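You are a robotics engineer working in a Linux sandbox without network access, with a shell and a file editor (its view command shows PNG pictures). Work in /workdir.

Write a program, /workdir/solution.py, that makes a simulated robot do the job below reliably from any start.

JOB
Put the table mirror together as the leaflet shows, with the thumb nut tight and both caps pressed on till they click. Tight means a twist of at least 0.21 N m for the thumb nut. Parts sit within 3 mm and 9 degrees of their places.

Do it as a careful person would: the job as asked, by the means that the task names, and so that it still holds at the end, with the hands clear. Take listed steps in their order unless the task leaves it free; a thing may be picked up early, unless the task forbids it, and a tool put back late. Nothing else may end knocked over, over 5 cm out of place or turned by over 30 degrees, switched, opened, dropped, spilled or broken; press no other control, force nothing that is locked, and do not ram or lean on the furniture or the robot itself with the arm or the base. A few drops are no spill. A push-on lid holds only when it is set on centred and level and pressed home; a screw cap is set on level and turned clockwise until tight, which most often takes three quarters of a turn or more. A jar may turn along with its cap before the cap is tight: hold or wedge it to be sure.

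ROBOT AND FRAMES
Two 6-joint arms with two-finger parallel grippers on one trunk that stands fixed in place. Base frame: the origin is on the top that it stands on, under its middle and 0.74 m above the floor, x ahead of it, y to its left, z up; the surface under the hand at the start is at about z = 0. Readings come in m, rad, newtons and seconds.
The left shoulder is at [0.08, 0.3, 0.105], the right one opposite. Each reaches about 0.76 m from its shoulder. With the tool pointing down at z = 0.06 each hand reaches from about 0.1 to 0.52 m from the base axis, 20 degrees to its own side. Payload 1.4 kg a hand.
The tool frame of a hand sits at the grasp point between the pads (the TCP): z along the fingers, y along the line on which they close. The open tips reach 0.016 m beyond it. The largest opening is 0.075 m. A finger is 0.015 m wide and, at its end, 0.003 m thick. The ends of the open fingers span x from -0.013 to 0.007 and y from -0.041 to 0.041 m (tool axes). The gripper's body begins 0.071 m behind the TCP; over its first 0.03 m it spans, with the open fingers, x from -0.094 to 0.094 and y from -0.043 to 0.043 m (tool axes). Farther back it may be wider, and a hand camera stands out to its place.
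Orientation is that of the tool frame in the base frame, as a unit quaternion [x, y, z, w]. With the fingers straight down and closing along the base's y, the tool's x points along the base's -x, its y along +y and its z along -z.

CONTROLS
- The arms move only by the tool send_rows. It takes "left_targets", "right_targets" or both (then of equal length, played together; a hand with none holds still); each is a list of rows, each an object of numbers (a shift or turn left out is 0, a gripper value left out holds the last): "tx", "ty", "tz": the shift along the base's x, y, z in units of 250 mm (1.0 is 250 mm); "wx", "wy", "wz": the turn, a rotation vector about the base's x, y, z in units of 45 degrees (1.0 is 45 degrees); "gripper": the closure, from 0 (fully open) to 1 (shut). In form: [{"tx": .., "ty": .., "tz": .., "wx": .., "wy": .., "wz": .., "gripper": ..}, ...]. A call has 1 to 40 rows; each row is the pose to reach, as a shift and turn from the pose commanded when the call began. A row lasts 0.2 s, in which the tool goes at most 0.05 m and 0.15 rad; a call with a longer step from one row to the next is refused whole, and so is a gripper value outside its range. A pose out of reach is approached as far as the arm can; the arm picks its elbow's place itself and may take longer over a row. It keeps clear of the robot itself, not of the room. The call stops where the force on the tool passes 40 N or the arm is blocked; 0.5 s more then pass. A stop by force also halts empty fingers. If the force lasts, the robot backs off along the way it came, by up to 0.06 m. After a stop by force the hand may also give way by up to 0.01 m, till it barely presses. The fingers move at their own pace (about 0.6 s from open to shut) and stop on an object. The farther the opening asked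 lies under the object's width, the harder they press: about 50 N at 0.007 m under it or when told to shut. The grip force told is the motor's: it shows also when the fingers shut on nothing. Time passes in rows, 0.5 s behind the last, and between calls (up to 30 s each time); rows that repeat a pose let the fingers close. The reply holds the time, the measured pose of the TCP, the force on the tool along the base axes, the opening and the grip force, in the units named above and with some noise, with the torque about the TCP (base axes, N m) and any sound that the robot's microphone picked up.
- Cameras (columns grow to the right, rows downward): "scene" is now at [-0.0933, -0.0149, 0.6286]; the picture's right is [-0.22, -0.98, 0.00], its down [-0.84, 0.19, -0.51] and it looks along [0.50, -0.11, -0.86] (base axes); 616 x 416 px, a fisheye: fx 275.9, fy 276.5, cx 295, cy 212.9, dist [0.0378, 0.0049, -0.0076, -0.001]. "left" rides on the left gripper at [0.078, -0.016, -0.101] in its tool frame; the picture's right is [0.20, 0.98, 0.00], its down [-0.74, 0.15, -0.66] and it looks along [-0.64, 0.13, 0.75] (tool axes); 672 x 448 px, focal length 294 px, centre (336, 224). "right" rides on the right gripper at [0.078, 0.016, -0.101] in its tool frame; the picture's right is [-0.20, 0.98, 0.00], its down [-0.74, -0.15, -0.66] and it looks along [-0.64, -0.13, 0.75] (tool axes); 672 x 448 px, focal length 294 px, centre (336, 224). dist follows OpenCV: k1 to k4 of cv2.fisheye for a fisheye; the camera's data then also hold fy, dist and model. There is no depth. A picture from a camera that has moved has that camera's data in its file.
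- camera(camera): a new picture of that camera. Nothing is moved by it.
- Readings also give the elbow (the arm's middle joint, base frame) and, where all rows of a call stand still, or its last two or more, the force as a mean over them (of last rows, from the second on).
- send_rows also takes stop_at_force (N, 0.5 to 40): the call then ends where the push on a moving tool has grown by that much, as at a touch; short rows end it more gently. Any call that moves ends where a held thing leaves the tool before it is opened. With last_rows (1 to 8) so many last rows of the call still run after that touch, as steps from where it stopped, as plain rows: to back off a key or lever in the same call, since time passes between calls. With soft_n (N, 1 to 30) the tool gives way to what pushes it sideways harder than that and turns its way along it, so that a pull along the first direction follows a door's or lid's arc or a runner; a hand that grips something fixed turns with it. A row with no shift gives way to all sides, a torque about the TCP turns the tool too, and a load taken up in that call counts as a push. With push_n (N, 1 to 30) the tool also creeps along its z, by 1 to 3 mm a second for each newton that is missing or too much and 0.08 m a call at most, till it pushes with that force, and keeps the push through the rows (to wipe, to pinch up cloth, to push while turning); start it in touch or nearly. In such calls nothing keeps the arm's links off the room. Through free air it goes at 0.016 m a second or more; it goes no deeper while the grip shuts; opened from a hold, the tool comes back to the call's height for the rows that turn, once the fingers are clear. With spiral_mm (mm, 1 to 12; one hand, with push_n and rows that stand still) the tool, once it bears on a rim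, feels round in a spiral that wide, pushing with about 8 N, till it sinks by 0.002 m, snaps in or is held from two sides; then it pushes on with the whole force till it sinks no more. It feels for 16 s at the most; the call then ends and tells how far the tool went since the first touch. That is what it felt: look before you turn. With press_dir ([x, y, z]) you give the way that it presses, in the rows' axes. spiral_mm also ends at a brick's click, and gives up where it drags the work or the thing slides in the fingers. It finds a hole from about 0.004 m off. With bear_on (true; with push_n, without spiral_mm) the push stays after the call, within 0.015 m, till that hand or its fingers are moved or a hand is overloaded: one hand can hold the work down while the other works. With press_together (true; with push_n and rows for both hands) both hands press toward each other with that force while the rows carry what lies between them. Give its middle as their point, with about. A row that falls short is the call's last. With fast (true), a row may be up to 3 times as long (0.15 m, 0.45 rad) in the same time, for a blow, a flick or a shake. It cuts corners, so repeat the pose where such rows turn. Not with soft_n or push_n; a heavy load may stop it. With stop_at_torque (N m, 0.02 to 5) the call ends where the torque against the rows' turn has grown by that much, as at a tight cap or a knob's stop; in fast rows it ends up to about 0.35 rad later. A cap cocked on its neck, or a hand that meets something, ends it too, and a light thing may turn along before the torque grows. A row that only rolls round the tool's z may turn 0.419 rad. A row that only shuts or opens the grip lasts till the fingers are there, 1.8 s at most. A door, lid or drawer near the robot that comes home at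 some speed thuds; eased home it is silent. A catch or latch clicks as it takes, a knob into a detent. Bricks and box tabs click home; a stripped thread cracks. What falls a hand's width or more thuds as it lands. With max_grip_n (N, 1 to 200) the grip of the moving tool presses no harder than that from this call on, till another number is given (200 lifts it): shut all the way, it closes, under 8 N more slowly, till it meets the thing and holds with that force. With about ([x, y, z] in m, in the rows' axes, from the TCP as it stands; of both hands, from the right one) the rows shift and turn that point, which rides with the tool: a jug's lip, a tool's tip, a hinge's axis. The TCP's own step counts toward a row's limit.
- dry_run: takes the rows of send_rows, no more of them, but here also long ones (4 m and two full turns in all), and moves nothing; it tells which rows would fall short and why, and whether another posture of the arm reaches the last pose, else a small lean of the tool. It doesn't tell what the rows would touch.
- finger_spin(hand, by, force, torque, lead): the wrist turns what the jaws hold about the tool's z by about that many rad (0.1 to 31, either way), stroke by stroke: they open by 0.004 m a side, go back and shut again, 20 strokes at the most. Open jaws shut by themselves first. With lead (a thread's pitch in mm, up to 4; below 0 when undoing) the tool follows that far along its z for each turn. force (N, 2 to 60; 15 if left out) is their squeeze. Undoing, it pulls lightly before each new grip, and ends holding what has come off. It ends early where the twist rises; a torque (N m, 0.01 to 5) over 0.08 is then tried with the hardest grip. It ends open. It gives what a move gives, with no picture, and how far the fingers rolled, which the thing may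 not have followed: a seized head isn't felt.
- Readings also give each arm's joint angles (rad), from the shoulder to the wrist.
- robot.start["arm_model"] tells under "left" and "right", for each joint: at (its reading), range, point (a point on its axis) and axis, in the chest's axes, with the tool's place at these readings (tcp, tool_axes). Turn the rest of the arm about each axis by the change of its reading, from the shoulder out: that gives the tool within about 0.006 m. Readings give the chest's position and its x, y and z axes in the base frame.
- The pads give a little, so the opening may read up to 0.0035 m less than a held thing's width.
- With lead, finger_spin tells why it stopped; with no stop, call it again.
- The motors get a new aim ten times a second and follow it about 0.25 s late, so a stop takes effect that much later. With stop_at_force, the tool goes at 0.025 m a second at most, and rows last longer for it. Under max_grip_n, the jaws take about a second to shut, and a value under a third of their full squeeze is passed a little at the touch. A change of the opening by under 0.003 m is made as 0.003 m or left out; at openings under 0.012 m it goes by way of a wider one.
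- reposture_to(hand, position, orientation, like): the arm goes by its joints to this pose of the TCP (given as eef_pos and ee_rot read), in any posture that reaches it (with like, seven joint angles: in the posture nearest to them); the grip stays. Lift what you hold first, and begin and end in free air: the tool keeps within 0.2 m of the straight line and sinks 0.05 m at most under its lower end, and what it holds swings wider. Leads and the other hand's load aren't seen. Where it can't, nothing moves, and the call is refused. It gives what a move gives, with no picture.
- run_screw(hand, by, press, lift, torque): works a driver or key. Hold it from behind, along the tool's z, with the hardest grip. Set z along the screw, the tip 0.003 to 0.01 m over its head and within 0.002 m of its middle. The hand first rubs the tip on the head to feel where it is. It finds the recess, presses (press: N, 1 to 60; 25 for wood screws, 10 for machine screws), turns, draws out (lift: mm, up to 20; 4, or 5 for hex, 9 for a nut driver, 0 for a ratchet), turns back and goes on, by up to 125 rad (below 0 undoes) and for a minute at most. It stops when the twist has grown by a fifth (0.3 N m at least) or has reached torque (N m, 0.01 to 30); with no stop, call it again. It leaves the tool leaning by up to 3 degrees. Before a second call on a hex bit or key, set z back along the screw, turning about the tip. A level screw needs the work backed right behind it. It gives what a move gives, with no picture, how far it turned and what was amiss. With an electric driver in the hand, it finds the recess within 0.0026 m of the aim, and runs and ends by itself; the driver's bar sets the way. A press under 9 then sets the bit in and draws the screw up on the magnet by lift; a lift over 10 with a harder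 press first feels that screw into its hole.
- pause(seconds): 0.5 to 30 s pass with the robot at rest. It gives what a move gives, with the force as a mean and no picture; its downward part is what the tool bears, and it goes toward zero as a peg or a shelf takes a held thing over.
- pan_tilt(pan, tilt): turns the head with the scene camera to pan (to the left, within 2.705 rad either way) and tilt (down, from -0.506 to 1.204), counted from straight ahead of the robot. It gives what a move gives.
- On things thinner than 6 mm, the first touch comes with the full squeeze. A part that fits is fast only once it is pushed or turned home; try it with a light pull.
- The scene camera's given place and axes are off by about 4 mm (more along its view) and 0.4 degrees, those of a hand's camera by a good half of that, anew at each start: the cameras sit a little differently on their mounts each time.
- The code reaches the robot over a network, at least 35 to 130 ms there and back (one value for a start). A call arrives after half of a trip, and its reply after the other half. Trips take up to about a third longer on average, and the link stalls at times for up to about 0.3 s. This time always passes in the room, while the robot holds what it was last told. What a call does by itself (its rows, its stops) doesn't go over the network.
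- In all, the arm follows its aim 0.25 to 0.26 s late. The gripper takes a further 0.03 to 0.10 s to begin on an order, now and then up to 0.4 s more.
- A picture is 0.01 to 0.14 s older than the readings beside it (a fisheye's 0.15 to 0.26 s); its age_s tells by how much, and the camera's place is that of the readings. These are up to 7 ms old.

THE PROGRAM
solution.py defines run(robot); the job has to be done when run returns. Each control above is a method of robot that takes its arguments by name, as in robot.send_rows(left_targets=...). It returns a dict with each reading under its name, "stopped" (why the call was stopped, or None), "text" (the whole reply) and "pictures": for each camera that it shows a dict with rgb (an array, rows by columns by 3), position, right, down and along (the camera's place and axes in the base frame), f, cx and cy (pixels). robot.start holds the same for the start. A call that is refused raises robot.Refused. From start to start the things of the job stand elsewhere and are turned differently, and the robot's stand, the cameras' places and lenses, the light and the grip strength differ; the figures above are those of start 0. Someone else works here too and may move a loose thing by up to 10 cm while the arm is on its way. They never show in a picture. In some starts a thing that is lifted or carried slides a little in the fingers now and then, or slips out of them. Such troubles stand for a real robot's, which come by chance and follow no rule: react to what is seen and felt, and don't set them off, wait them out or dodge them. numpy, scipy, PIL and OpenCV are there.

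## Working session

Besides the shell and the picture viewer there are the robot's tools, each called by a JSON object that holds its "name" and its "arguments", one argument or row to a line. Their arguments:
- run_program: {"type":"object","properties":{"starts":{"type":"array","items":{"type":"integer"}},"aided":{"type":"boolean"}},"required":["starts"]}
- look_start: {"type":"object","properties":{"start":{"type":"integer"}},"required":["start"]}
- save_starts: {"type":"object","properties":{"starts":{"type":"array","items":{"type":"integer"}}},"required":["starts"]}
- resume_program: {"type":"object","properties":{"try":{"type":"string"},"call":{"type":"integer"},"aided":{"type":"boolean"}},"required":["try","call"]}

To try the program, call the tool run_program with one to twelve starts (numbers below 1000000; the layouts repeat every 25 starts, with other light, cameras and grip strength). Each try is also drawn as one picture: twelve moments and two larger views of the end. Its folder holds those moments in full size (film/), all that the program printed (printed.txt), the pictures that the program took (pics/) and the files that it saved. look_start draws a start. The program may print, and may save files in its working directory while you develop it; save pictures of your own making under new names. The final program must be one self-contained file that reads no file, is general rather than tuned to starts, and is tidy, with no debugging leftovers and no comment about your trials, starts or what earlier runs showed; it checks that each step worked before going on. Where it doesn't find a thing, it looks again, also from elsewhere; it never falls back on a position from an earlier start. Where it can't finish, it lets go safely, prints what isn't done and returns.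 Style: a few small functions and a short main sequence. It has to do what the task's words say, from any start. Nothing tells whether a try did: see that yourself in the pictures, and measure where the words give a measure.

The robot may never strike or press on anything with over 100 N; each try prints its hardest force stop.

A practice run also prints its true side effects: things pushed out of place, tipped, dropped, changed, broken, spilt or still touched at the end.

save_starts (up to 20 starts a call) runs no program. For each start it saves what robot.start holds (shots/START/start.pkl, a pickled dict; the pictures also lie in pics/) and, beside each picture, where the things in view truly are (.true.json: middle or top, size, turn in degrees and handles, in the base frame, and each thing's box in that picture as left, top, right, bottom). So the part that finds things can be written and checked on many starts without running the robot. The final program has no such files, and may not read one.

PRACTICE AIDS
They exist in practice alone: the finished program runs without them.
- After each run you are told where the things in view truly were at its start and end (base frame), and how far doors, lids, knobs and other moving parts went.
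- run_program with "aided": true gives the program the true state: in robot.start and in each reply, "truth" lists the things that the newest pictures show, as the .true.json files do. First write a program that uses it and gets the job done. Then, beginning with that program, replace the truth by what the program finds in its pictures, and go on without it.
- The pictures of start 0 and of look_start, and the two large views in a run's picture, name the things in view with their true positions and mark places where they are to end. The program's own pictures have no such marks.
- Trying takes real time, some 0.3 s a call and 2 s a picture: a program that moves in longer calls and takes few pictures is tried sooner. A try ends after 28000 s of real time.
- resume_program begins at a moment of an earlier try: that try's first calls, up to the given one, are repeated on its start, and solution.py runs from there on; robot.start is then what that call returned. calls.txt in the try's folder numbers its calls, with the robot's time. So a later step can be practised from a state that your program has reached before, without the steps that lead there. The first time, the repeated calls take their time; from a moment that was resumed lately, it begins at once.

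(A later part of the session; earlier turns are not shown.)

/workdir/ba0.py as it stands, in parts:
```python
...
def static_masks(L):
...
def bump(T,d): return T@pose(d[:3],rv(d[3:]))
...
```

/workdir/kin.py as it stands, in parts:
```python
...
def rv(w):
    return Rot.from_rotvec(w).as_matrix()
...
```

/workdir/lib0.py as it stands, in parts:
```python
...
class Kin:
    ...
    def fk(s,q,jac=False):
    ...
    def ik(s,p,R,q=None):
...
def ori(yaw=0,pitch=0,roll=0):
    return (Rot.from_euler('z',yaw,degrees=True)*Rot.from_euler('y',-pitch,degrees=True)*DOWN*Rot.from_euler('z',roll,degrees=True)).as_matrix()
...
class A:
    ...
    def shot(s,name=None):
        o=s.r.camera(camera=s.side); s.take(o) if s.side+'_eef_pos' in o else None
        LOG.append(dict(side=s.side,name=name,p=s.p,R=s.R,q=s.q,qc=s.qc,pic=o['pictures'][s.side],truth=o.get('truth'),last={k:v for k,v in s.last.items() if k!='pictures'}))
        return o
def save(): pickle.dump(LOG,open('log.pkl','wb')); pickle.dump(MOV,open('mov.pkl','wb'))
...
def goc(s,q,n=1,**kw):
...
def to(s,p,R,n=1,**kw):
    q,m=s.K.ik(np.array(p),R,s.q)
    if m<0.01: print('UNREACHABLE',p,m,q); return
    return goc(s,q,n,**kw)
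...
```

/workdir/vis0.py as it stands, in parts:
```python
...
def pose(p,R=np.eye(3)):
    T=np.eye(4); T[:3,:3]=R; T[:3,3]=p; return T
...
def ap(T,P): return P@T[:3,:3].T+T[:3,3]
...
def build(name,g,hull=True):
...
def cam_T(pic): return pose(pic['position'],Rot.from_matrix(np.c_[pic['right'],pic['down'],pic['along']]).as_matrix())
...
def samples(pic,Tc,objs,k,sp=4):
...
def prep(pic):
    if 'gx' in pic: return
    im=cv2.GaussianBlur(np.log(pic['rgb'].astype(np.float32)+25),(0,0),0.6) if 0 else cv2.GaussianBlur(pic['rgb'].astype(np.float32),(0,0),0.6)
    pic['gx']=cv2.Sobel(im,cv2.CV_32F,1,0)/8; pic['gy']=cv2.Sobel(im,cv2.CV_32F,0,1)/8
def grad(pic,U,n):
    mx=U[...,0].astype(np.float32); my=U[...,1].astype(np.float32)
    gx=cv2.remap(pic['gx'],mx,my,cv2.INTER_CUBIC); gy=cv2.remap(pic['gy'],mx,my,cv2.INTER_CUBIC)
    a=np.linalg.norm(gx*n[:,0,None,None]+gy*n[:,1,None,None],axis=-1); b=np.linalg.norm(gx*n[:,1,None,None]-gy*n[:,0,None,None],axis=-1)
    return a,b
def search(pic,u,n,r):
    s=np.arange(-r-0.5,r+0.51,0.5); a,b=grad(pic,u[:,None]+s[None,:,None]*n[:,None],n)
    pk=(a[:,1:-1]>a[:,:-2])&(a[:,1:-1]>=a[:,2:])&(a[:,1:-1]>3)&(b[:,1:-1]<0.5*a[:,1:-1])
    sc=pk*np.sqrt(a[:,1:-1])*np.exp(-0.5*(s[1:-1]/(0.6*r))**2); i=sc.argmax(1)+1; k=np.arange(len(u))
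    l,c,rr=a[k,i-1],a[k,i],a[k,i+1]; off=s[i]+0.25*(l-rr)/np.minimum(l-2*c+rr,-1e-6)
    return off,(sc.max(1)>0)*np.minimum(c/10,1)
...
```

```bash
cd /workdir; ls -la runs/008_start30 runs/008_start55 runs/008_start30/* | head -40; ls -la --time-style=full-iso runs/007_start5/log.pkl solution.py; tail -5 runs/008_start*/calls.txt; tail -c 600 runs/008_start*/printed.txt; ps aux | head -20
```

```text
-rw-r--r-- 1 agent agent  953 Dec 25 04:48 runs/008_start30/printed.txt
-rw-r--r-- 1 agent agent 6370 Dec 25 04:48 runs/008_start30/solution.py

runs/008_start30:
total 28
drwxr-xr-x  4 agent agent 4096 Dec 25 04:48 .
drwxr-xr-x 10 agent agent 4096 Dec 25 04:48 ..
drwxr-xr-x  2 agent agent 4096 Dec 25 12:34 .link
drwxr-xr-x  2 agent agent 4096 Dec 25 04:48 pics
-rw-r--r--  1 agent agent  953 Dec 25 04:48 printed.txt
-rw-r--r--  1 agent agent 6370 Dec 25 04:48 solution.py

runs/008_start30/pics:
total 7768
drwxr-xr-x 2 agent agent   4096 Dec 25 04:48 .
drwxr-xr-x 4 agent agent   4096 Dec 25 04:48 ..
-rw-r--r-- 1 agent agent    199 Jan  1  1970 000_left.json
-rw-r--r-- 1 agent agent 383125 Jan  1  1970 000_left.png
-rw-r--r-- 1 agent agent    200 Jan  1  1970 000_right.json
-rw-r--r-- 1 agent agent 321702 Jan  1  1970 000_right.png
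-rw-r--r-- 1 agent agent    272 Jan  1  1970 000_scene.json
-rw-r--r-- 1 agent agent 314621 Jan  1  1970 000_scene.png
-rw-r--r-- 1 agent agent    199 Jan  1  1970 006_left.json
-rw-r--r-- 1 agent agent 388652 Jan  1  1970 006_left.png
-rw-r--r-- 1 agent agent    197 Jan  1  1970 008_left.json
-rw-r--r-- 1 agent agent 392638 Jan  1  1970 008_left.png
-rw-r--r-- 1 agent agent    198 Jan  1  1970 010_left.json
-rw-r--r-- 1 agent agent 392128 Jan  1  1970 010_left.png
-rw-r--r-- 1 agent agent    198 Jan  1  1970 012_left.json
-rw-r--r-- 1 agent agent 391228 Jan  1  1970 012_left.png
-rw-r--r-- 1 agent agent    197 Jan  1  1970 015_left.json
-rw-r--r-- 1 agent agent 391788 Jan  1  1970 015_left.png
-rw-r--r-- 1 agent agent    198 Jan  1  1970 017_left.json
-rw-r--r-- 1 agent agent 392595 Jan  1  1970 017_left.png
-rw-r--r-- 1 agent agent    199 Jan  1  1970 019_left.json
-rw-r--r-- 1 agent agent 388224 Jan  1  1970 019_left.png
-rw-r--r-- 1 agent agent    199 Jan  1  1970 022_right.json
-rw-r--r-- 1 agent agent 324260 Jan  1  1970 022_right.png
-rw-r--r-- 1 agent agent    200 Jan  1  1970 024_right.json
-rw-r--r-- 1 agent agent 324116 Jan  1  1970 024_right.png
-rw-r--r-- 1 agent agent 22714507 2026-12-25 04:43:57.872061827 +0000 runs/007_start5/log.pkl
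-rw-r--r-- 1 agent agent     6370 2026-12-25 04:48:03.218275212 +0000 solution.py
==> runs/008_start30/printed.txt <==
ht_ee_rot: [-0.549, 0.719, 0.269, 0.329]
right_ft_force: [-3.4, 0.1, -2.7]
right_moment: [0.01, -0.13, 0.01]
right_grip_width: 0.075
right_finger_force: 0.0
right_joint angles: [0.731, -0.216, 0.0, 2.039, 0.538, 1.119, -0.382]
right_elbow: [0.033, -0.3241, 0.363]
right hand out of reach, approached as far as the arm can: row 1 (row 1: the arm would meet the other arm; short by 0.012 m and 0.052 rad)
right joints allow a turn about the tool's z of: [0.0, -0.524]
chest position: [-0.0, 0.0002, 0.1051]
chest axes: [[1.0, 0.0, 0.0], [0.0, 1.0, 0.0], [0.0, 0.0, 1.0]]
head pan, tilt: [0.223, 0.648]

==> runs/008_start55/printed.txt <==
ht_ee_rot: [-0.551, 0.716, 0.272, 0.33]
right_ft_force: [-3.5, 0.5, -2.9]
right_moment: [-0.02, -0.16, 0.04]
right_grip_width: 0.0752
right_finger_force: 0.0
right_joint angles: [0.73, -0.209, 0.0, 2.051, 0.515, 1.108, -0.387]
right_elbow: [0.0339, -0.3231, 0.3629]
right hand out of reach, approached as far as the arm can: row 1 (row 1: the arm would meet the other arm; short by 0.014 m and 0.07 rad)
right joints allow a turn about the tool's z of: [0.0, -0.524]
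chest position: [0.0001, 0.0, 0.1049]
chest axes: [[1.0, 0.0, 0.0], [0.0, 1.0, 0.0], [0.0, 0.0, 1.0]]
head pan, tilt: [0.436, 0.883]
USER       PID %CPU %MEM    VSZ   RSS TTY      STAT START   TIME COMMAND
root         1  0.2  0.3  64996 12732 ?        S<Ll 04:26   1:09 /process_api --firecracker-init --addr 0.0.0.0:2024 --max-ws-buffer-size 32768 --block-local-connections --log-vsock-port 5002 --control-vsock-port 5001 --listen-vsock-port 2024 --tcp-readiness-only --auth-required
root         2  0.0  0.0      0     0 ?        S    04:26   0:00 [kthreadd]
root         3  0.0  0.0      0     0 ?        S    04:26   0:00 [pool_workqueue_release]
root         4  0.0  0.0      0     0 ?        I<   04:26   0:00 [kworker/R-rcu_gp]
root         5  0.0  0.0      0     0 ?        I<   04:26   0:00 [kworker/R-sync_wq]
root         6  0.0  0.0      0     0 ?        I<   04:26   0:00 [kworker/R-kvfree_rcu_reclaim]
root         7  0.0  0.0      0     0 ?        I<   04:26   0:00 [kworker/R-slub_flushwq]
root         8  0.0  0.0      0     0 ?        I<   04:26   0:00 [kworker/R-netns]
root        10  0.0  0.0      0     0 ?        I<   04:26   0:00 [kworker/0:0H-kblockd]
root        13  0.0  0.0      0     0 ?        I<   04:26   0:00 [kworker/R-mm_percpu_wq]
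root        14  0.0  0.0      0     0 ?        S    04:26   0:00 [ksoftirqd/0]
root        15  0.0  0.0      0     0 ?        I    04:26   0:00 [rcu_preempt]
root        16  0.0  0.0      0     0 ?        S    04:26   0:00 [rcu_exp_par_gp_kthread_worker/0]
root        17  0.0  0.0      0     0 ?        S    04:26   0:00 [rcu_exp_gp_kthread_worker]
root        18  0.0  0.0      0     0 ?        S    04:26   0:00 [migration/0]
root        19  0.0  0.0      0     0 ?        I<   04:26   0:00 [kworker/R-vmap_drain]
root        20  0.0  0.0      0     0 ?        I<   04:26   0:00 [kworker/R-vmap_drain_helpers]
root        21  0.0  0.0      0     0 ?        S    04:26   0:00 [cpuhp/0]
root        22  0.0  0.0      0     0 ?        S    04:26   0:00 [cpuhp/1]tail: cannot open 'runs/008_start*/calls.txt' for reading: No such file or directory
```

```bash
cd /workdir; ls -la --time-style=full-iso runs/008_start30/pics runs/008_start55/pics | grep png | awk '{print $7,$9}' | tr '\n' ' '; ps aux --sort=-%cpu | head -4 | cut -c1-200; python3 - <<'E'
from PIL import Image
import glob
fs=sorted(glob.glob('/workdir/runs/008_start55/pics/*.png'))[3:]
pick=[fs[i] for i in (7,9,11,12)]+fs[14:]
im=Image.new('RGB',(672*3,448*((len(pick)+2)//3)))
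for i,f in enumerate(pick): im.paste(Image.open(f).rotate(180),(672*(i%3),448*(i//3)))
im.resize((im.width*3//4,im.height*3//4)).save('/tmp/a.png')
E
```

```text
00:00:00.000000000 000_left.png 00:00:00.000000000 000_right.png 00:00:00.000000000 000_scene.png 00:00:00.000000000 006_left.png 00:00:00.000000000 008_left.png 00:00:00.000000000 010_left.png 00:00:00.000000000 012_left.png 00:00:00.000000000 015_left.png 00:00:00.000000000 017_left.png 00:00:00.000000000 019_left.png 00:00:00.000000000 022_right.png 00:00:00.000000000 024_right.png 00:00:00.000000000 026_right.png 00:00:00.000000000 028_right.png 00:00:00.000000000 031_right.png 00:00:00.000000000 033_right.png 00:00:00.000000000 035_right.png 00:00:00.000000000 043_right.png 00:00:00.000000000 046_right.png 00:00:00.000000000 050_right.png 00:00:00.000000000 054_right.png 00:00:00.000000000 057_right.png 00:00:00.000000000 000_left.png 00:00:00.000000000 000_right.png 00:00:00.000000000 000_scene.png 00:00:00.000000000 006_left.png 00:00:00.000000000 008_left.png 00:00:00.000000000 010_left.png 00:00:00.000000000 013_left.png 00:00:00.000000000 015_left.png 00:00:00.000000000 017_left.png 00:00:00.000000000 020_left.png 00:00:00.000000000 022_right.png 00:00:00.000000000 024_right.png 00:00:00.000000000 026_right.png 00:00:00.000000000 029_right.png 00:00:00.000000000 031_right.png 00:00:00.000000000 033_right.png 00:00:00.000000000 036_right.png 00:00:00.000000000 043_right.png 00:00:00.000000000 047_right.png 00:00:00.000000000 050_right.png 00:00:00.000000000 054_right.png 00:00:00.000000000 057_right.png USER       PID %CPU %MEM    VSZ   RSS TTY      STAT START   TIME COMMAND
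root         1  0.2  0.3  64996 12736 ?        S<Ll 04:26   1:09 /process_api --firecracker-init --addr 0.0.0.0:2024 --max-ws-buffer-size 32768 --block-local-connections --log-vsock-port 5002 --contro
root      1538  0.1  0.0      0     0 ?        I    12:35   0:00 [kdamond.0]
```

View /tmp/a.png

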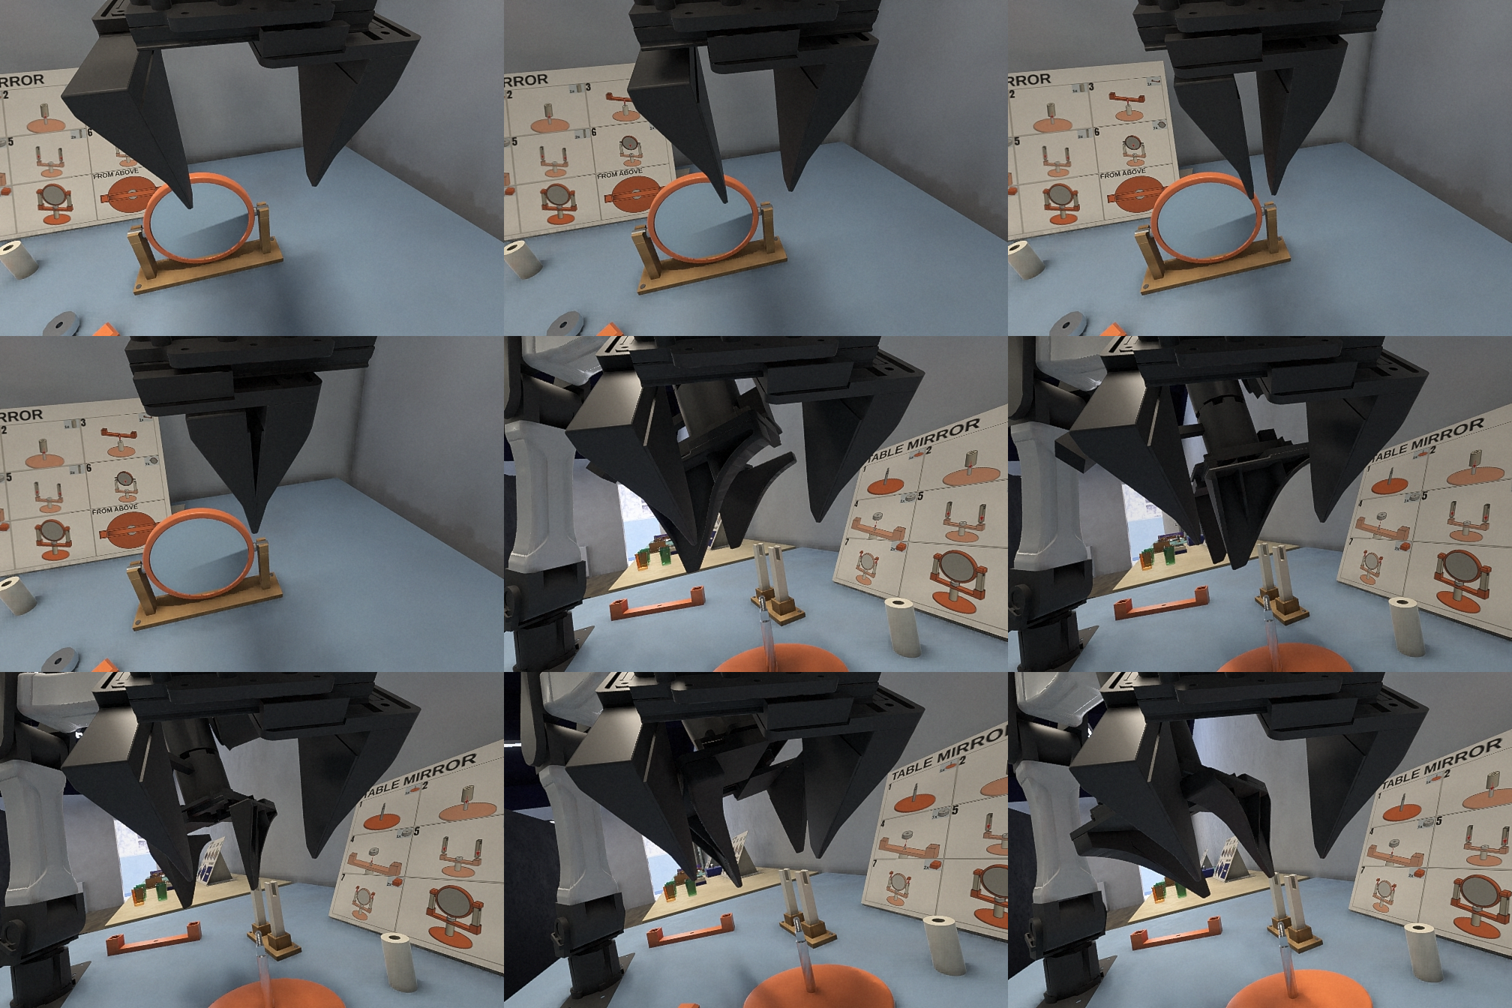

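```bash
cd /workdir; cat >> lib0.py <<'E'
import threading,os,sys
def watchdog(sec):
    def bye(): print('WATCHDOG',flush=True); os._exit(1)
    t=threading.Timer(sec,bye); t.daemon=True; t.start()
E
python3 - <<'E'
exec(open('lib0.py').read())
st=pickle.load(open('shots/5/start.pkl','rb')); rng=np.random.default_rng(1); out={}
for side,sg in (('right',1),('left',-1)):
    K=Kin(st,side); q0=K.ik(np.array([0.27,-0.3*sg,0.24]),ori(0,30))[0]; qs=[q0]
    for it in range(3000):
        if len(qs)>40: break
        az=rng.uniform(-10,65)*sg; r=rng.uniform(0.2,0.5); z=rng.uniform(0.12,0.28)
        p=np.array([0.06+r*np.cos(np.radians(az)),-0.3*sg+r*np.sin(np.radians(az)),z])
        Rm=ori(az+rng.uniform(-20,20),rng.uniform(0,50),rng.uniform(-100,100))
        cam=p+Rm@[0.078,0,-0.101]; al=Rm@[-0.6,0,0.8]
        if al[2]>-0.3: continue
        hit=cam-al*cam[2]/al[2]
        if not(0.2<hit[0]<0.5 and abs(hit[1])<0.33): continue
        q,m=K.ik(p,Rm,qs[-1])
        if m<0.08: continue
        path=[K.fk(qs[-1]+(q-qs[-1])*t)[0] for t in np.linspace(0,1,12)]
        if any(x[0]>0.47 or x[0]<0.19 or x[2]<(0.2 if x[1]<-0.05 else 0.16 if x[1]>0.08 and x[0]>0.27 else 0.125) for x in path): continue
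        qs.append(q)
    out[side]=np.round(qs,3).tolist(); print(len(qs))
open('solution.py','w').write(open('lib0.py').read()+f"QS={out}\n"+'''
def run(robot):
    watchdog(600)
    R=A(robot,'right');L=A(robot,'left')
    L.to([0.37,0.31,0.19],ori(0,20)); R.to([0.28,-0.29,0.2],ori(0,20))
    L.to([0.25,0.36,0.22],ori(10,25))
    for a,sg in ((R,1),(L,-1)):
        for q in QS[a.side]:
            o=a.goc(np.array(q),hold=3); a.shot('cal')
            if o['stopped'] or 'out of reach' in o['text']: a.qc=a.q.copy()
        a.to([0.3,-0.25*sg,0.27],ori(0,35));a.to([0.25,-0.36*sg,0.24],ori(-10*sg,30))
    save()
''')
E
```

```text
41
41
```

{"name": "run_program", "arguments": {
  "starts": [30,55,80],
  "aided": true
}}

```text
start 30: the program ran to its end; ended at 281 s after 171 calls; force stops 0; side effects: none; picture: runs/009_start30/film.png
truly, at the start (base frame, m): mirror foot middle [0.315, 0.068, 0.044], turned 157.0 degrees; cream column middle [0.457, 0.033, 0.025], turned 91.0 degrees; crossbar middle [0.21, 0.377, 0.016], turned 160.0 degrees; forked post middle [0.391, 0.253, 0.059], turned -90.0 degrees; forked post middle [0.396, 0.187, 0.059], turned -90.0 degrees; round mirror middle [0.396, -0.24, 0.08], turned -90.0 degrees; thumb nut middle [0.348, -0.072, 0.008], turned 11.0 degrees; post cap middle [0.323, -0.126, 0.009], turned -134.0 degrees; post cap middle [0.194, 0.116, 0.009], turned -33.0 degrees; leaflet middle [0.636, 0.029, 0.133], turned -92.0 degrees
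truly, at the end (base frame, m): mirror foot middle [0.315, 0.068, 0.044], turned 157.0 degrees; cream column middle [0.457, 0.033, 0.025], turned 91.0 degrees; crossbar middle [0.21, 0.377, 0.016], turned 160.0 degrees; forked post middle [0.396, 0.253, 0.059], turned -90.0 degrees; forked post middle [0.396, 0.187, 0.059], turned -90.0 degrees; round mirror middle [0.396, -0.24, 0.08], turned -90.0 degrees; thumb nut middle [0.348, -0.072, 0.008], turned 11.0 degrees; post cap middle [0.323, -0.126, 0.009], turned -134.0 degrees; post cap middle [0.194, 0.116, 0.009], turned -33.0 degrees

start 55: the program ran to its end; ended at 290 s after 171 calls; force stops 0; side effects: none; picture: runs/009_start55/film.png
truly, at the start (base frame, m): mirror foot middle [0.315, 0.068, 0.044], turned 157.0 degrees; cream column middle [0.457, 0.033, 0.025], turned 91.0 degrees; crossbar middle [0.21, 0.377, 0.016], turned 160.0 degrees; forked post middle [0.391, 0.253, 0.059], turned -90.0 degrees; forked post middle [0.396, 0.187, 0.059], turned -90.0 degrees; round mirror middle [0.396, -0.24, 0.08], turned -90.0 degrees; thumb nut middle [0.348, -0.072, 0.008], turned 11.0 degrees; post cap middle [0.323, -0.126, 0.009], turned -134.0 degrees; post cap middle [0.194, 0.116, 0.009], turned -33.0 degrees; leaflet middle [0.636, 0.029, 0.133], turned -92.0 degrees
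truly, at the end (base frame, m): mirror foot middle [0.315, 0.068, 0.044], turned 157.0 degrees; cream column middle [0.457, 0.033, 0.025], turned 91.0 degrees; crossbar middle [0.21, 0.377, 0.016], turned 160.0 degrees; forked post middle [0.396, 0.253, 0.059], turned -90.0 degrees; forked post middle [0.396, 0.187, 0.059], turned -90.0 degrees; round mirror middle [0.396, -0.24, 0.08], turned -90.0 degrees; thumb nut middle [0.348, -0.072, 0.008], turned 11.0 degrees; post cap middle [0.323, -0.126, 0.009], turned -134.0 degrees; post cap middle [0.194, 0.116, 0.009], turned -33.0 degrees

start 80: the program ran to its end; ended at 290 s after 171 calls; force stops 0; side effects: none; picture: runs/009_start80/film.png
truly, at the start (base frame, m): mirror foot middle [0.315, 0.068, 0.044], turned 157.0 degrees; cream column middle [0.457, 0.033, 0.025], turned 91.0 degrees; crossbar middle [0.21, 0.377, 0.016], turned 160.0 degrees; forked post middle [0.391, 0.253, 0.059], turned -90.0 degrees; forked post middle [0.396, 0.187, 0.059], turned -90.0 degrees; round mirror middle [0.396, -0.24, 0.08], turned -90.0 degrees; thumb nut middle [0.348, -0.072, 0.008], turned 11.0 degrees; post cap middle [0.323, -0.126, 0.009], turned -134.0 degrees; post cap middle [0.194, 0.116, 0.009], turned -33.0 degrees; leaflet middle [0.636, 0.029, 0.133], turned -92.0 degrees
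truly, at the end (base frame, m): mirror foot middle [0.315, 0.068, 0.044], turned 157.0 degrees; cream column middle [0.457, 0.033, 0.025], turned 91.0 degrees; crossbar middle [0.21, 0.377, 0.016], turned 160.0 degrees; forked post middle [0.396, 0.253, 0.059], turned -90.0 degrees; forked post middle [0.396, 0.187, 0.059], turned -90.0 degrees; round mirror middle [0.396, -0.24, 0.08], turned -90.0 degrees; thumb nut middle [0.348, -0.072, 0.008], turned 11.0 degrees; post cap middle [0.323, -0.126, 0.009], turned -134.0 degrees; post cap middle [0.194, 0.116, 0.009], turned -33.0 degrees
```

```bash
cd /workdir; cat > cal0.py <<'E'
from ba0 import *
from kin import Kin
_,names,Ts,g=pickle.load(open('ba0.pkl','rb'))
g.update(fa=71.3,fb=55,fz0=7.2,fz1=9.2,fz2=15.7,sz1=64.5,sz2=74.5,sz3=87,tr=2.9,hq=3.8,bi=8.6,bh=31.5,bt=9.5,bw=11.5,bo=11.5,ph=102)
objs=[(build(n,g),T) for n,T in zip(names,Ts)]
def coarse(pic,Tc):
    S=[samples(pic,Tc,objs,k,6) for k in range(len(objs))]; u=np.vstack([s[2] for s in S]); n=np.vstack([s[3] for s in S])
    if len(u)<30: return Tc
    im=cv2.GaussianBlur(pic['rgb'].astype(np.float32),(0,0),1.5); gx=cv2.Sobel(im,cv2.CV_32F,1,0)/8; gy=cv2.Sobel(im,cv2.CV_32F,0,1)/8
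    d=np.stack(np.meshgrid(np.arange(-32,33,2),np.arange(-32,33,2)),-1).reshape(-1,2)
    a,b=grad(dict(gx=gx,gy=gy),u[:,None]+d[None],n); s=np.clip(a-b,0,6).sum(0); d=d[s.argmax()]
    return Tc@pose([0,0,0],rv([d[1]/330,-d[0]/330,0]))
def fitcam(pic,Tc,radii=(10,8,6,4,4,3,2,2)):
    prep(pic); x=np.zeros(6); sig=np.array([8e-3]*3+[0.04]*3)
    for r in radii:
        H=np.diag(sig**-2.); b=-x/sig**2; allr=[]
        for k,(m,T) in enumerate(objs):
            e,t,u,n=samples(pic,Tc,objs,k)
            if len(e)<8: continue
            off,w=search(pic,u,n,r); s=max(0.4,r/5); w=w/(1+(off/s)**2)/s**2*0.3; allr+=list(np.where(w>0,np.abs(off),9))
            Pc=ap(np.linalg.inv(Tc)@T,m.E[e,0]+t[:,None]*(m.E[e,1]-m.E[e,0]))
            a=np.c_[n,-(n*Pc[:,:2]).sum(1)/Pc[:,2]]*pic['f']/Pc[:,2:]; J=np.c_[-a,-np.cross(Pc,a)]
            H+=J.T@(J*w[:,None]); b+=J.T@(w*off)
        d=np.linalg.solve(H,b); x+=d; Tc=bump(Tc,d)
    return Tc,H,np.mean(np.array(allr)<0.6) if allr else 0,len(allr)
if __name__=='__main__':
  out={}
  for run in ('009_start30','009_start55','009_start80'):
    L=pickle.load(open(f'runs/{run}/log.pkl','rb')); mk=static_masks(L); D=[]
    for l in L:
        pic=l['pic']; pic['mask']=mk[l['side']]; T0=cam_T(pic); Tc,H,fr,n=fitcam(pic,coarse(pic,T0))
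        D.append(dict(side=l['side'],q=l['q'],qc=l['qc'],T0=T0,Tc=Tc,H=H,fr=fr,n=n,p=l['p'],R=l['R'])); pic.clear()
    out[run]=D; print(run,np.sort([round(d['fr']*100) for d in D]))
    for side in ('left','right'):
        e=np.array([np.r_[(d['Tc']-d['T0'])[:3,3]*1e3,np.degrees(Rot.from_matrix(d['Tc'][:3,:3]@d['T0'][:3,:3].T).as_rotvec())] for d in D if d['side']==side and d['fr']>0.45])
        print(side,len(e),e.mean(0),e.std(0))
  pickle.dump(out,open('cal0.pkl','wb'))
E
time timeout 500 python3 cal0.py
```

```text
009_start30 [24 27 29 36 39 43 45 47 53 55 55 60 60 60 63 63 64 64 65 66 68 68 68 69 69 69 70 70 70 72 72 72 72 72 73 73 73 73 73 74 74 74 74 74 75 75 75 75 75 75 76 76 76 76 76 76
 76 77 77 78 78 78 78 78 78 78 79 79 80 80 80 81 81 81 81 82 82 82 82 82 86 86]
left 34 [-3.2 -2.8  1.2  1.1 -1.3  2.1] [4.2 1.8 3.2 0.6 0.7 0.3]
right 41 [-7.1  5.2 -1.8  0.1 -1.3 -0.6] [2.5 2.4 2.1 0.3 0.2 0.2]
009_start55 [30 32 43 48 48 55 55 57 57 59 59 60 60 64 65 67 68 68 69 69 70 70 70 70 70 70 70 71 72 73 73 73 73 73 73 74 74 74 74 75 75 75 75 76 76 77 77 77 77 78 78 78 78 78 78 78
 78 79 79 79 79 79 80 80 80 80 80 80 81 82 83 83 83 83 83 84 84 84 84 85 85 87]
left 38 [-1.4 -2.6 -0.2  1.1 -1.3  1.9] [3.4 2.1 3.5 0.5 0.7 0.3]
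right 41 [-5.   4.1 -2.2  0.2 -1.2 -0.9] [1.4 2.  2.4 0.3 0.3 0.2]
009_start80 [24 24 30 32 34 44 45 48 51 51 54 55 57 58 59 60 60 63 66 66 67 68 68 68 68 69 69 69 69 70 70 70 71 71 72 72 73 73 73 74 74 75 75 75 75 75 75 75 75 75 76 76 76 76 76 76
 77 77 78 78 78 79 79 79 79 79 79 79 80 80 80 80 80 81 81 81 81 82 82 83 85 86]
left 35 [-1.3 -3.9 -2.9  0.9 -1.5  1.9] [4.2 2.8 2.6 0.5 0.7 0.4]
right 41 [-6.6  2.5  0.5  0.2 -1.4 -0.8] [1.2 2.6 2.2 0.2 0.3 0.2]
real	1m16.030s
user	1m16.567s
sys	0m2.264s
```

```bash
cd /workdir; cat > cal1.py <<'E'
import pickle
from vis0 import *
from kin import Kin
from scipy.optimize import least_squares
np.set_printoptions(precision=1,suppress=True,linewidth=170)
out=pickle.load(open('cal0.pkl','rb')); st=pickle.load(open('shots/5/start.pkl','rb'))
def log6(T): return np.r_[T[:3,3],Rot.from_matrix(T[:3,:3]).as_rotvec()]
def torque(K,q):
    p,R,J,P=K.fk(q,True); ax=J[3:].T
    coms=[((P[1]+P[2])/2,1.5,1),((P[2]+P[3])/2,1.0,2),(P[3],0.45,3),(P[4]*0.5+P[5]*0.5,0.4,4),(p+R@[-0.035,0,-0.09],0.7,5)]
    t=np.zeros(6)
    for c,m,last in coms:
        for j in range(last+1): t[j]+=ax[j]@np.cross(c-P[j],[0,0,-9.81*m])
    return t
if __name__=='__main__':
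 for run,DD in out.items():
  for side in ('left','right'):
    K=Kin(st,side); D=[d for d in DD if d['side']==side and d['fr']>0.58]
    A=[];y=[];W=[]
    for d in D:
        p,R,J,P=K.fk(d['q'],True); T0=d['T0']; Rc=T0[:3,:3]; c=T0[:3,3]
        Jc=np.vstack([Rc.T@np.cross(J[3:].T,c-P).T,Rc.T@J[3:]]); tq=torque(K,d['q']); lag=d['qc']-d['q']
        Jb=np.block([[Rc.T,Rc.T@np.cross(np.eye(3),c-P[0]).T],[np.zeros((3,3)),Rc.T]])
        A.append(np.c_[Jc,np.eye(6),Jc*tq,Jc*np.tanh(lag/0.003),Jc*np.tanh(tq/0.1),Jb,Jc*np.sin(d['q']),Jc*np.cos(d['q'])]); y.append(log6(np.linalg.inv(T0)@d['Tc']))
        W.append(np.linalg.cholesky(np.linalg.inv(np.linalg.inv(d['H'])*2+np.diag([3e-4]*3+[1e-3]*3)**2)).T); d['Rc']=Rc
    A=np.array(A);y=np.array(y);W=np.array(W)
    for nm,sel in (('off+he',[0,1]),('+comp',[0,1,2]),('+comp+lag',[0,1,2,3]),('+comp+gsign',[0,1,2,4]),('+base',[0,1,2,3,4,5]),('all',range(8))):
        ix=np.concatenate([6*s+np.arange(6) for s in sel]); sig=np.r_[[0.03]*6,[2e-3]*3+[4e-3]*3,[0.02]*6,[0.01]*12,[3e-3]*3+[0.01]*3,[0.01]*12][ix]; w=np.ones(len(D))
        for it in range(6):
            B=(W@A[:,:,ix]*w[:,None,None]).reshape(-1,len(ix)); z=(np.einsum('nij,nj->ni',W,y)*w[:,None]).ravel()
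            x=np.linalg.solve(B.T@B+np.diag(sig**-2),B.T@z); r=y-A[:,:,ix]@x; chi=np.linalg.norm(np.einsum('nij,nj->ni',W,r),axis=1); w=1/np.sqrt(1+(chi/np.median(chi)/1.5)**4)
        rb=np.array([np.r_[d['Rc']@a[:3],d['Rc']@a[3:]] for d,a in zip(D,r)])
        if run[-2:]=='30' or nm=='+base':
          print(run[-2:],side,nm,'chi',np.median(chi).round(2),'res',np.median(np.abs(rb),0)*1.48e3)
          if nm in('+base',): print(x.reshape(-1,6)*1e3)
E
python3 cal1.py
```

```text
30 left off+he chi 5.31 res [1.2 0.9 0.9 4.4 5.8 4.2]
30 left +comp chi 4.47 res [0.9 0.8 0.8 4.1 5.  4.1]
30 left +comp+lag chi 3.46 res [1.  0.9 0.8 3.1 4.4 2.2]
30 left +comp+gsign chi 4.43 res [0.9 0.8 0.8 4.2 4.6 4.1]
30 left +base chi 1.67 res [0.6 0.4 0.5 1.1 1.7 1.4]
[[  8.4   3.   -2.6  -4.6  39.8  34. ]
 [ -0.7   2.7  -0.2  -3.2   0.   -0.5]
 [  0.    0.9   0.6   5.6   3.9   0.9]
 [ -3.4  -1.   -0.5  -0.3  -1.9  -1.1]
 [  0.   -0.6  -0.3   4.8   1.8   1. ]
 [ -0.5  -1.2  -0.8  -0.6 -11.2  -0.9]]
30 left all chi 1.7 res [0.6 0.3 0.5 1.  1.5 1.5]
30 right off+he chi 7.67 res [2.7 1.7 1.9 4.7 8.8 4. ]
30 right +comp chi 6.56 res [2.4 1.9 1.7 3.5 6.2 3.6]
30 right +comp+lag chi 6.09 res [2.1 2.  1.5 3.4 5.8 2.3]
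30 right +comp+gsign chi 6.57 res [2.3 1.9 1.7 3.6 5.7 3.2]
30 right +base chi 1.69 res [0.5 0.4 0.5 1.1 1.2 1.4]
[[  4.3  10.8  -8.  -18.5  10.8  13.5]
 [  1.4   0.6   1.6   3.2   0.9   0.4]
 [  0.    0.7   0.7   5.3  -3.7   1.4]
 [ -3.2  -0.8  -0.5  -0.5  -0.9  -1. ]
 [  0.    0.3  -0.9  -0.6   3.5   1.5]
 [ -5.7   0.3  -1.6   0.4 -16.    0.5]]
30 right all chi 1.62 res [0.6 0.4 0.4 1.1 1.3 1.4]
55 left +base chi 1.75 res [0.5 0.4 0.6 1.2 1.6 1.5]
[[  9.3   4.5 -12.5  -5.1  41.1  30.6]
 [  1.5   1.8   2.7   2.8  -1.   -2.6]
 [  0.    0.9   2.8   5.3   8.    0.8]
 [ -3.1  -1.2  -0.6  -0.3  -1.3  -1.6]
 [  0.    2.   -1.4   2.9   2.    1.9]
 [  0.7  -1.3   0.3  -3.4 -16.   -1. ]]
55 right +base chi 1.38 res [0.5 0.3 0.4 1.  1.1 0.6]
[[  3.4   9.4  -9.4 -21.4  11.4  16.5]
 [ -0.1  -1.6   0.9   3.6   4.4   4. ]
 [  0.    0.8   1.6   4.8  -2.4   0.8]
 [ -3.4  -0.7  -0.4  -0.5  -1.1  -0.9]
 [  0.    0.4  -1.   -0.2   3.1   2.5]
 [ -3.7   0.2  -1.1   0.4 -18.9   0.4]]
80 left +base chi 2.23 res [0.7 0.7 0.5 1.2 2.4 1.4]
[[  6.8   0.7 -14.3   0.2  39.9  31.4]
 [ -0.5   0.3   5.1   0.1  -0.2  -0.7]
 [  0.    1.2   3.1   4.6   6.5   0.9]
 [ -1.8  -1.5  -0.6  -0.6  -1.5  -1.4]
 [  0.    0.1  -1.6  -0.6   2.    3.4]
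 [  1.3  -2.   -0.7  -2.4 -15.   -0.8]]
80 right +base chi 1.59 res [0.5 0.3 0.5 0.9 1.2 1. ]
[[  3.9   9.4 -16.1 -18.1  12.2  16.5]
 [  0.4  -0.5  -2.6   1.5   1.6   1.4]
 [  0.    0.8   2.7   5.4   5.2   0.3]
 [ -3.3  -0.9  -0.4  -0.3  -0.9  -1.1]
 [  0.   -0.4  -1.8  -2.5   2.3   1. ]
 [ -3.3  -0.   -1.6   0.1 -19.2   0.4]]
```

```bash
cd /workdir
python3 - <<'E'
from cal1 import *
np.set_printoptions(precision=2,suppress=True,linewidth=170)
M=[m for r in ('006_start5','006_start30','009_start30','009_start55','009_start80') for m in pickle.load(open(f'runs/{r}/mov.pkl','rb'))]
for side in ('right','left'):
    K=Kin(st,side); MM=[m for m in M if m['side']==side]
    tau=np.array([K.fk(m['q'],True)[2].T@np.r_[m['F'],m['M']] for m in MM]); lag=np.array([m['qs'][-1]-m['q'] for m in MM]); tq=np.array([torque(K,m['q']) for m in MM])
    ok=np.abs(lag).max(1)<0.08
    for j in range(6):
        f=np.polyfit(lag[ok,j],tau[ok,j],1); 
        big=ok&np.array([abs(m['q'][j]-m['q0'][j])>0.05 and len(m['qs'])>3 and np.allclose(m['qs'][-1],m['qs'][-3]) for m in MM]); s=np.array([np.sign(m['q'][j]-m['q0'][j]) for m in MM])
        A=np.c_[s,s*np.abs(tq[:,j]),s*0+1,tq[:,j]][big]; c=np.linalg.lstsq(A,lag[big,j]*1e3,rcond=None)[0]
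        print(side,j,'kp',f,np.corrcoef(lag[ok,j],tau[ok,j])[0,1].round(2),'fric',c,'res',(A@c-lag[big,j]*1e3).std().round(1),'tq',tq[:,j].min().round(1),tq[:,j].max().round(1))
E
python3 - <<'E'
from PIL import Image,ImageDraw
import glob
fs=sorted(glob.glob('/workdir/runs/008_start55/pics/*_right.png'))[1:]
im=Image.new('RGB',(1000*2,620))
for i,f in enumerate((fs[0],fs[4])):
    a=Image.open(f).point(lambda v:min(255,int(255*(v/140)**0.8))).crop((100,138,600,448)).resize((1000,620),Image.BICUBIC); d=ImageDraw.Draw(a)
    for x in range(100,600,50): d.line([((x-100)*2,0),((x-100)*2,620)],fill=(255,0,0)); d.text(((x-100)*2+2,2),str(x),fill='black')
    for y in range(150,448,50): d.line([(0,(y-138)*2),(1000,(y-138)*2)],fill=(255,0,0)); d.text((2,(y-138)*2+2),str(y),fill='black')
    im.paste(a,(1000*i,0))
im.save('/tmp/a.png')
E
```

```text
right 0 kp [-22.51  -0.  ] -0.55 fric [ 4.38  0.   -1.64  0.  ] res 4.9 tq 0.0 0.0
right 1 kp [13.09  0.03] 0.28 fric [ 1.83  2.14  2.1  -0.96] res 5.0 tq -0.2 10.2
right 2 kp [-56.47   0.02] -0.91 fric [-6.49  3.77 -8.95  1.35] res 6.4 tq 5.0 6.0
right 3 kp [ 5.34 -0.03] 0.16 fric [10.99  5.49  0.92 -1.61] res 4.5 tq 0.2 1.3
right 4 kp [ 1.42 -0.03] 0.1 fric [  8.52   1.99  -0.42 -10.67] res 3.7 tq -0.2 0.2
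right 5 kp [-1.84  0.01] -0.25 fric [10.82 29.43 -0.21 -0.53] res 3.6 tq -0.0 0.0
left 0 kp [-11.98  -0.04] -0.31 fric [ 3.53  0.   -0.09  0.  ] res 5.3 tq 0.0 0.0
left 1 kp [18.97  0.07] 0.52 fric [ 2.69  1.94 -0.62 -0.53] res 4.9 tq -0.0 8.8
left 2 kp [-56.84   0.06] -0.87 fric [-3.99  3.31 -4.42  0.38] res 5.3 tq 5.0 6.2
left 3 kp [8.13 0.14] 0.19 fric [ 6.56 11.15  1.37 -1.25] res 4.7 tq 0.1 1.1
left 4 kp [-0.89  0.01] -0.08 fric [ 11.33 -11.8    0.19 -10.78] res 3.8 tq -0.2 0.2
left 5 kp [-3.92 -0.01] -0.45 fric [ 10.18  -7.44   0.63 -36.68] res 4.9 tq -0.0 0.0
```

View /tmp/a.png

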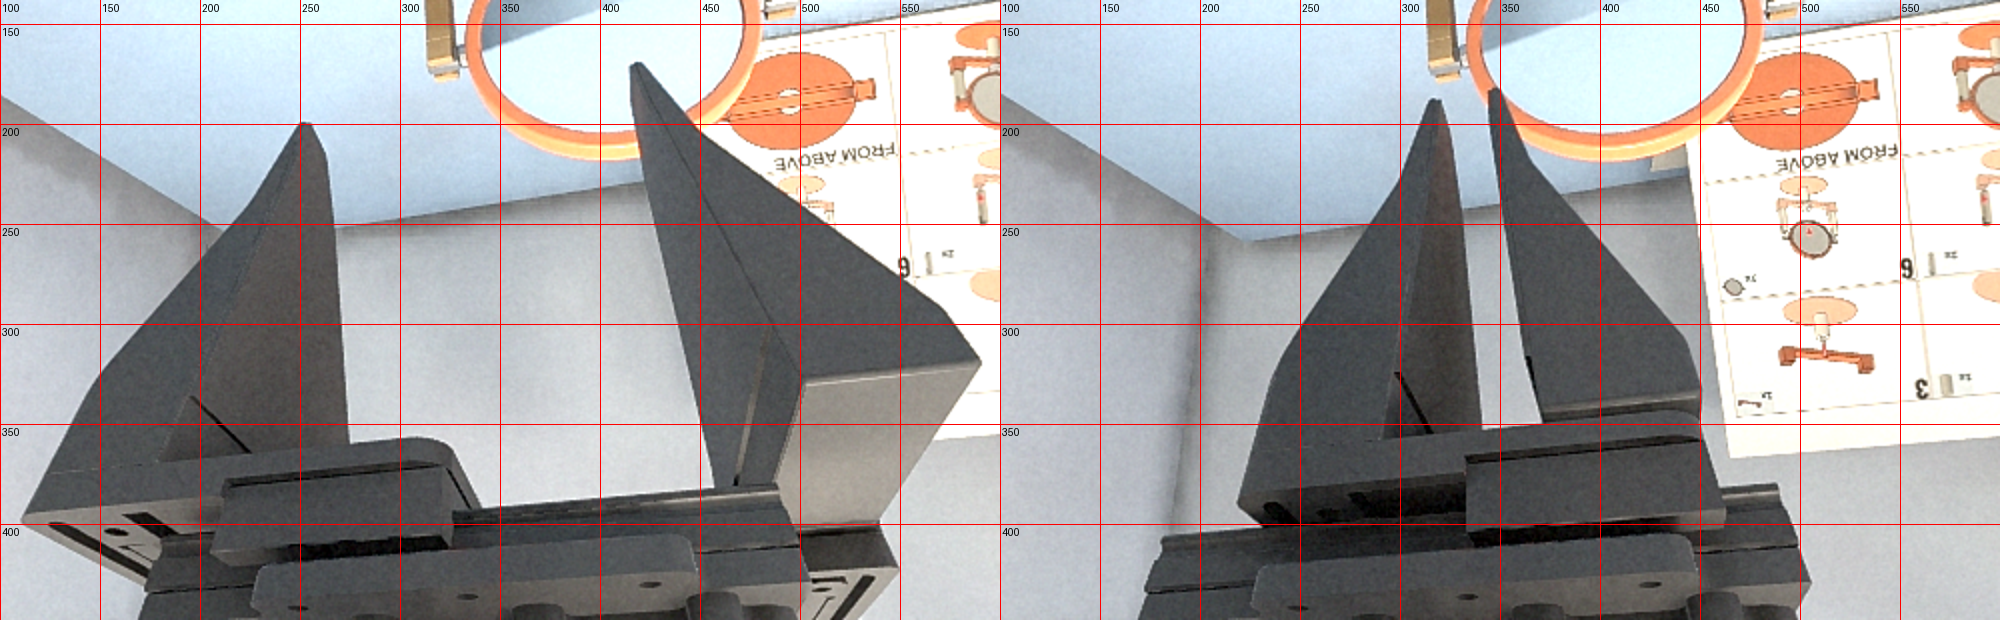

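```bash
cd /workdir; python3 - <<'E'
import numpy as np
np.set_printoptions(precision=1,suppress=True)
c=np.array([78,16,-101.]); R=np.array([[-0.20,0.98,0.0],[-0.74,-0.15,-0.66],[-0.64,-0.13,0.75]]).T
import pickle
from scipy.spatial.transform import Rotation as Rot
L=pickle.load(open('runs/007_start5/log.pkl','rb'))
for side in ('left','right'):
    X=[(l['R'].T@(l['pic']['position']-l['p']),l['R'].T@np.c_[l['pic']['right'],l['pic']['down'],l['pic']['along']]) for l in L if l['side']==side]
    c=np.mean([x[0] for x in X],0)*1e3; R=np.mean([x[1] for x in X],0); print(side,c.round(2).tolist(),R.round(4).tolist())
def tri(a,b,s):
    d1=R@[(a[0]-336)/293.7,(a[1]-224)/293.7,1]; d2=R@[(b[0]-336)/293.7,(b[1]-224)/293.7,1]
    t=np.linalg.lstsq(np.c_[d1,-d2],[0,s*31.9,0],rcond=None)[0]; print(a,c+t[0]*d1, (t[0]*d1-t[1]*d2-[0,s*31.9,0]))
for a,b in (((418,170),(347,182)),((450,205),(366,220)),((572,292),(441,304)),((591,320),(451,335)),((502,326),(370,339))): tri(a,b,1)
for a,b in (((252,199),(317,188)),((263,218),(325,207)),((222,243),(300,230)),((146,329),(238,315)),((110,398),(218,389)),((195,337),(298,325)),((312,357),(440,343)),((211,379),(332,368))): tri(a,b,-1)
E
python3 - <<'E'
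from PIL import Image
import glob
fs=sorted(glob.glob('/workdir/runs/008_start55/pics/*_right.png'))[8:]
im=Image.new('RGB',(640*3,800))
for i,f in enumerate((fs[0],fs[1],fs[4])):
    im.paste(Image.open(f).rotate(180).point(lambda v:min(255,int(255*(v/120)**0.8))).crop((90,0,410,400)).resize((640,800),Image.BICUBIC),(640*i,0))
im.crop((0,60,1920,680)).save('/tmp/a.png')
E
```

```text
left [77.9, -15.8, -99.54] [[0.2024, -0.7375, -0.6441], [0.9792, 0.1521, 0.1335], [-0.0005, -0.6579, 0.7531]]
right [77.58, 17.5, -100.92] [[-0.2027, -0.7359, -0.6458], [0.9792, -0.1542, -0.1316], [-0.0028, -0.6591, 0.7519]]
(418, 170) [ 3.8 39.6 12.5] [-0.2 -0.  -0.1]
(450, 205) [  2.9  46.  -13.4] [ 0.5 -0.   0.4]
(572, 292) [  5.4  63.2 -56.9] [-0.4 -0.  -0.6]
(591, 320) [  4.4  63.5 -64.1] [ 0.1 -0.   0.2]
(502, 326) [  5.8  43.5 -64.1] [-0.1 -0.  -0.1]
(252, 199) [  4.  -38.3  12.4] [0.2 0.  0.1]
(263, 218) [ -7.7 -37.1  11.7] [-0.3  0.  -0.2]
(222, 243) [  6.6 -42.8 -18.9] [-0.2  0.  -0.2]
(146, 329) [  3.6 -60.5 -51.7] [-0.5  0.  -0.7]
(110, 398) [  3.2 -60.9 -71.7] [0.  0.  0.1]
(195, 337) [  4.8 -40.3 -57.2] [-0.   0.  -0.1]
(312, 357) [  5.5  -3.6 -66.9] [-0.1  0.  -0.3]
(211, 379) [  5.8 -30.2 -70.2] [0. 0. 0.]
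```

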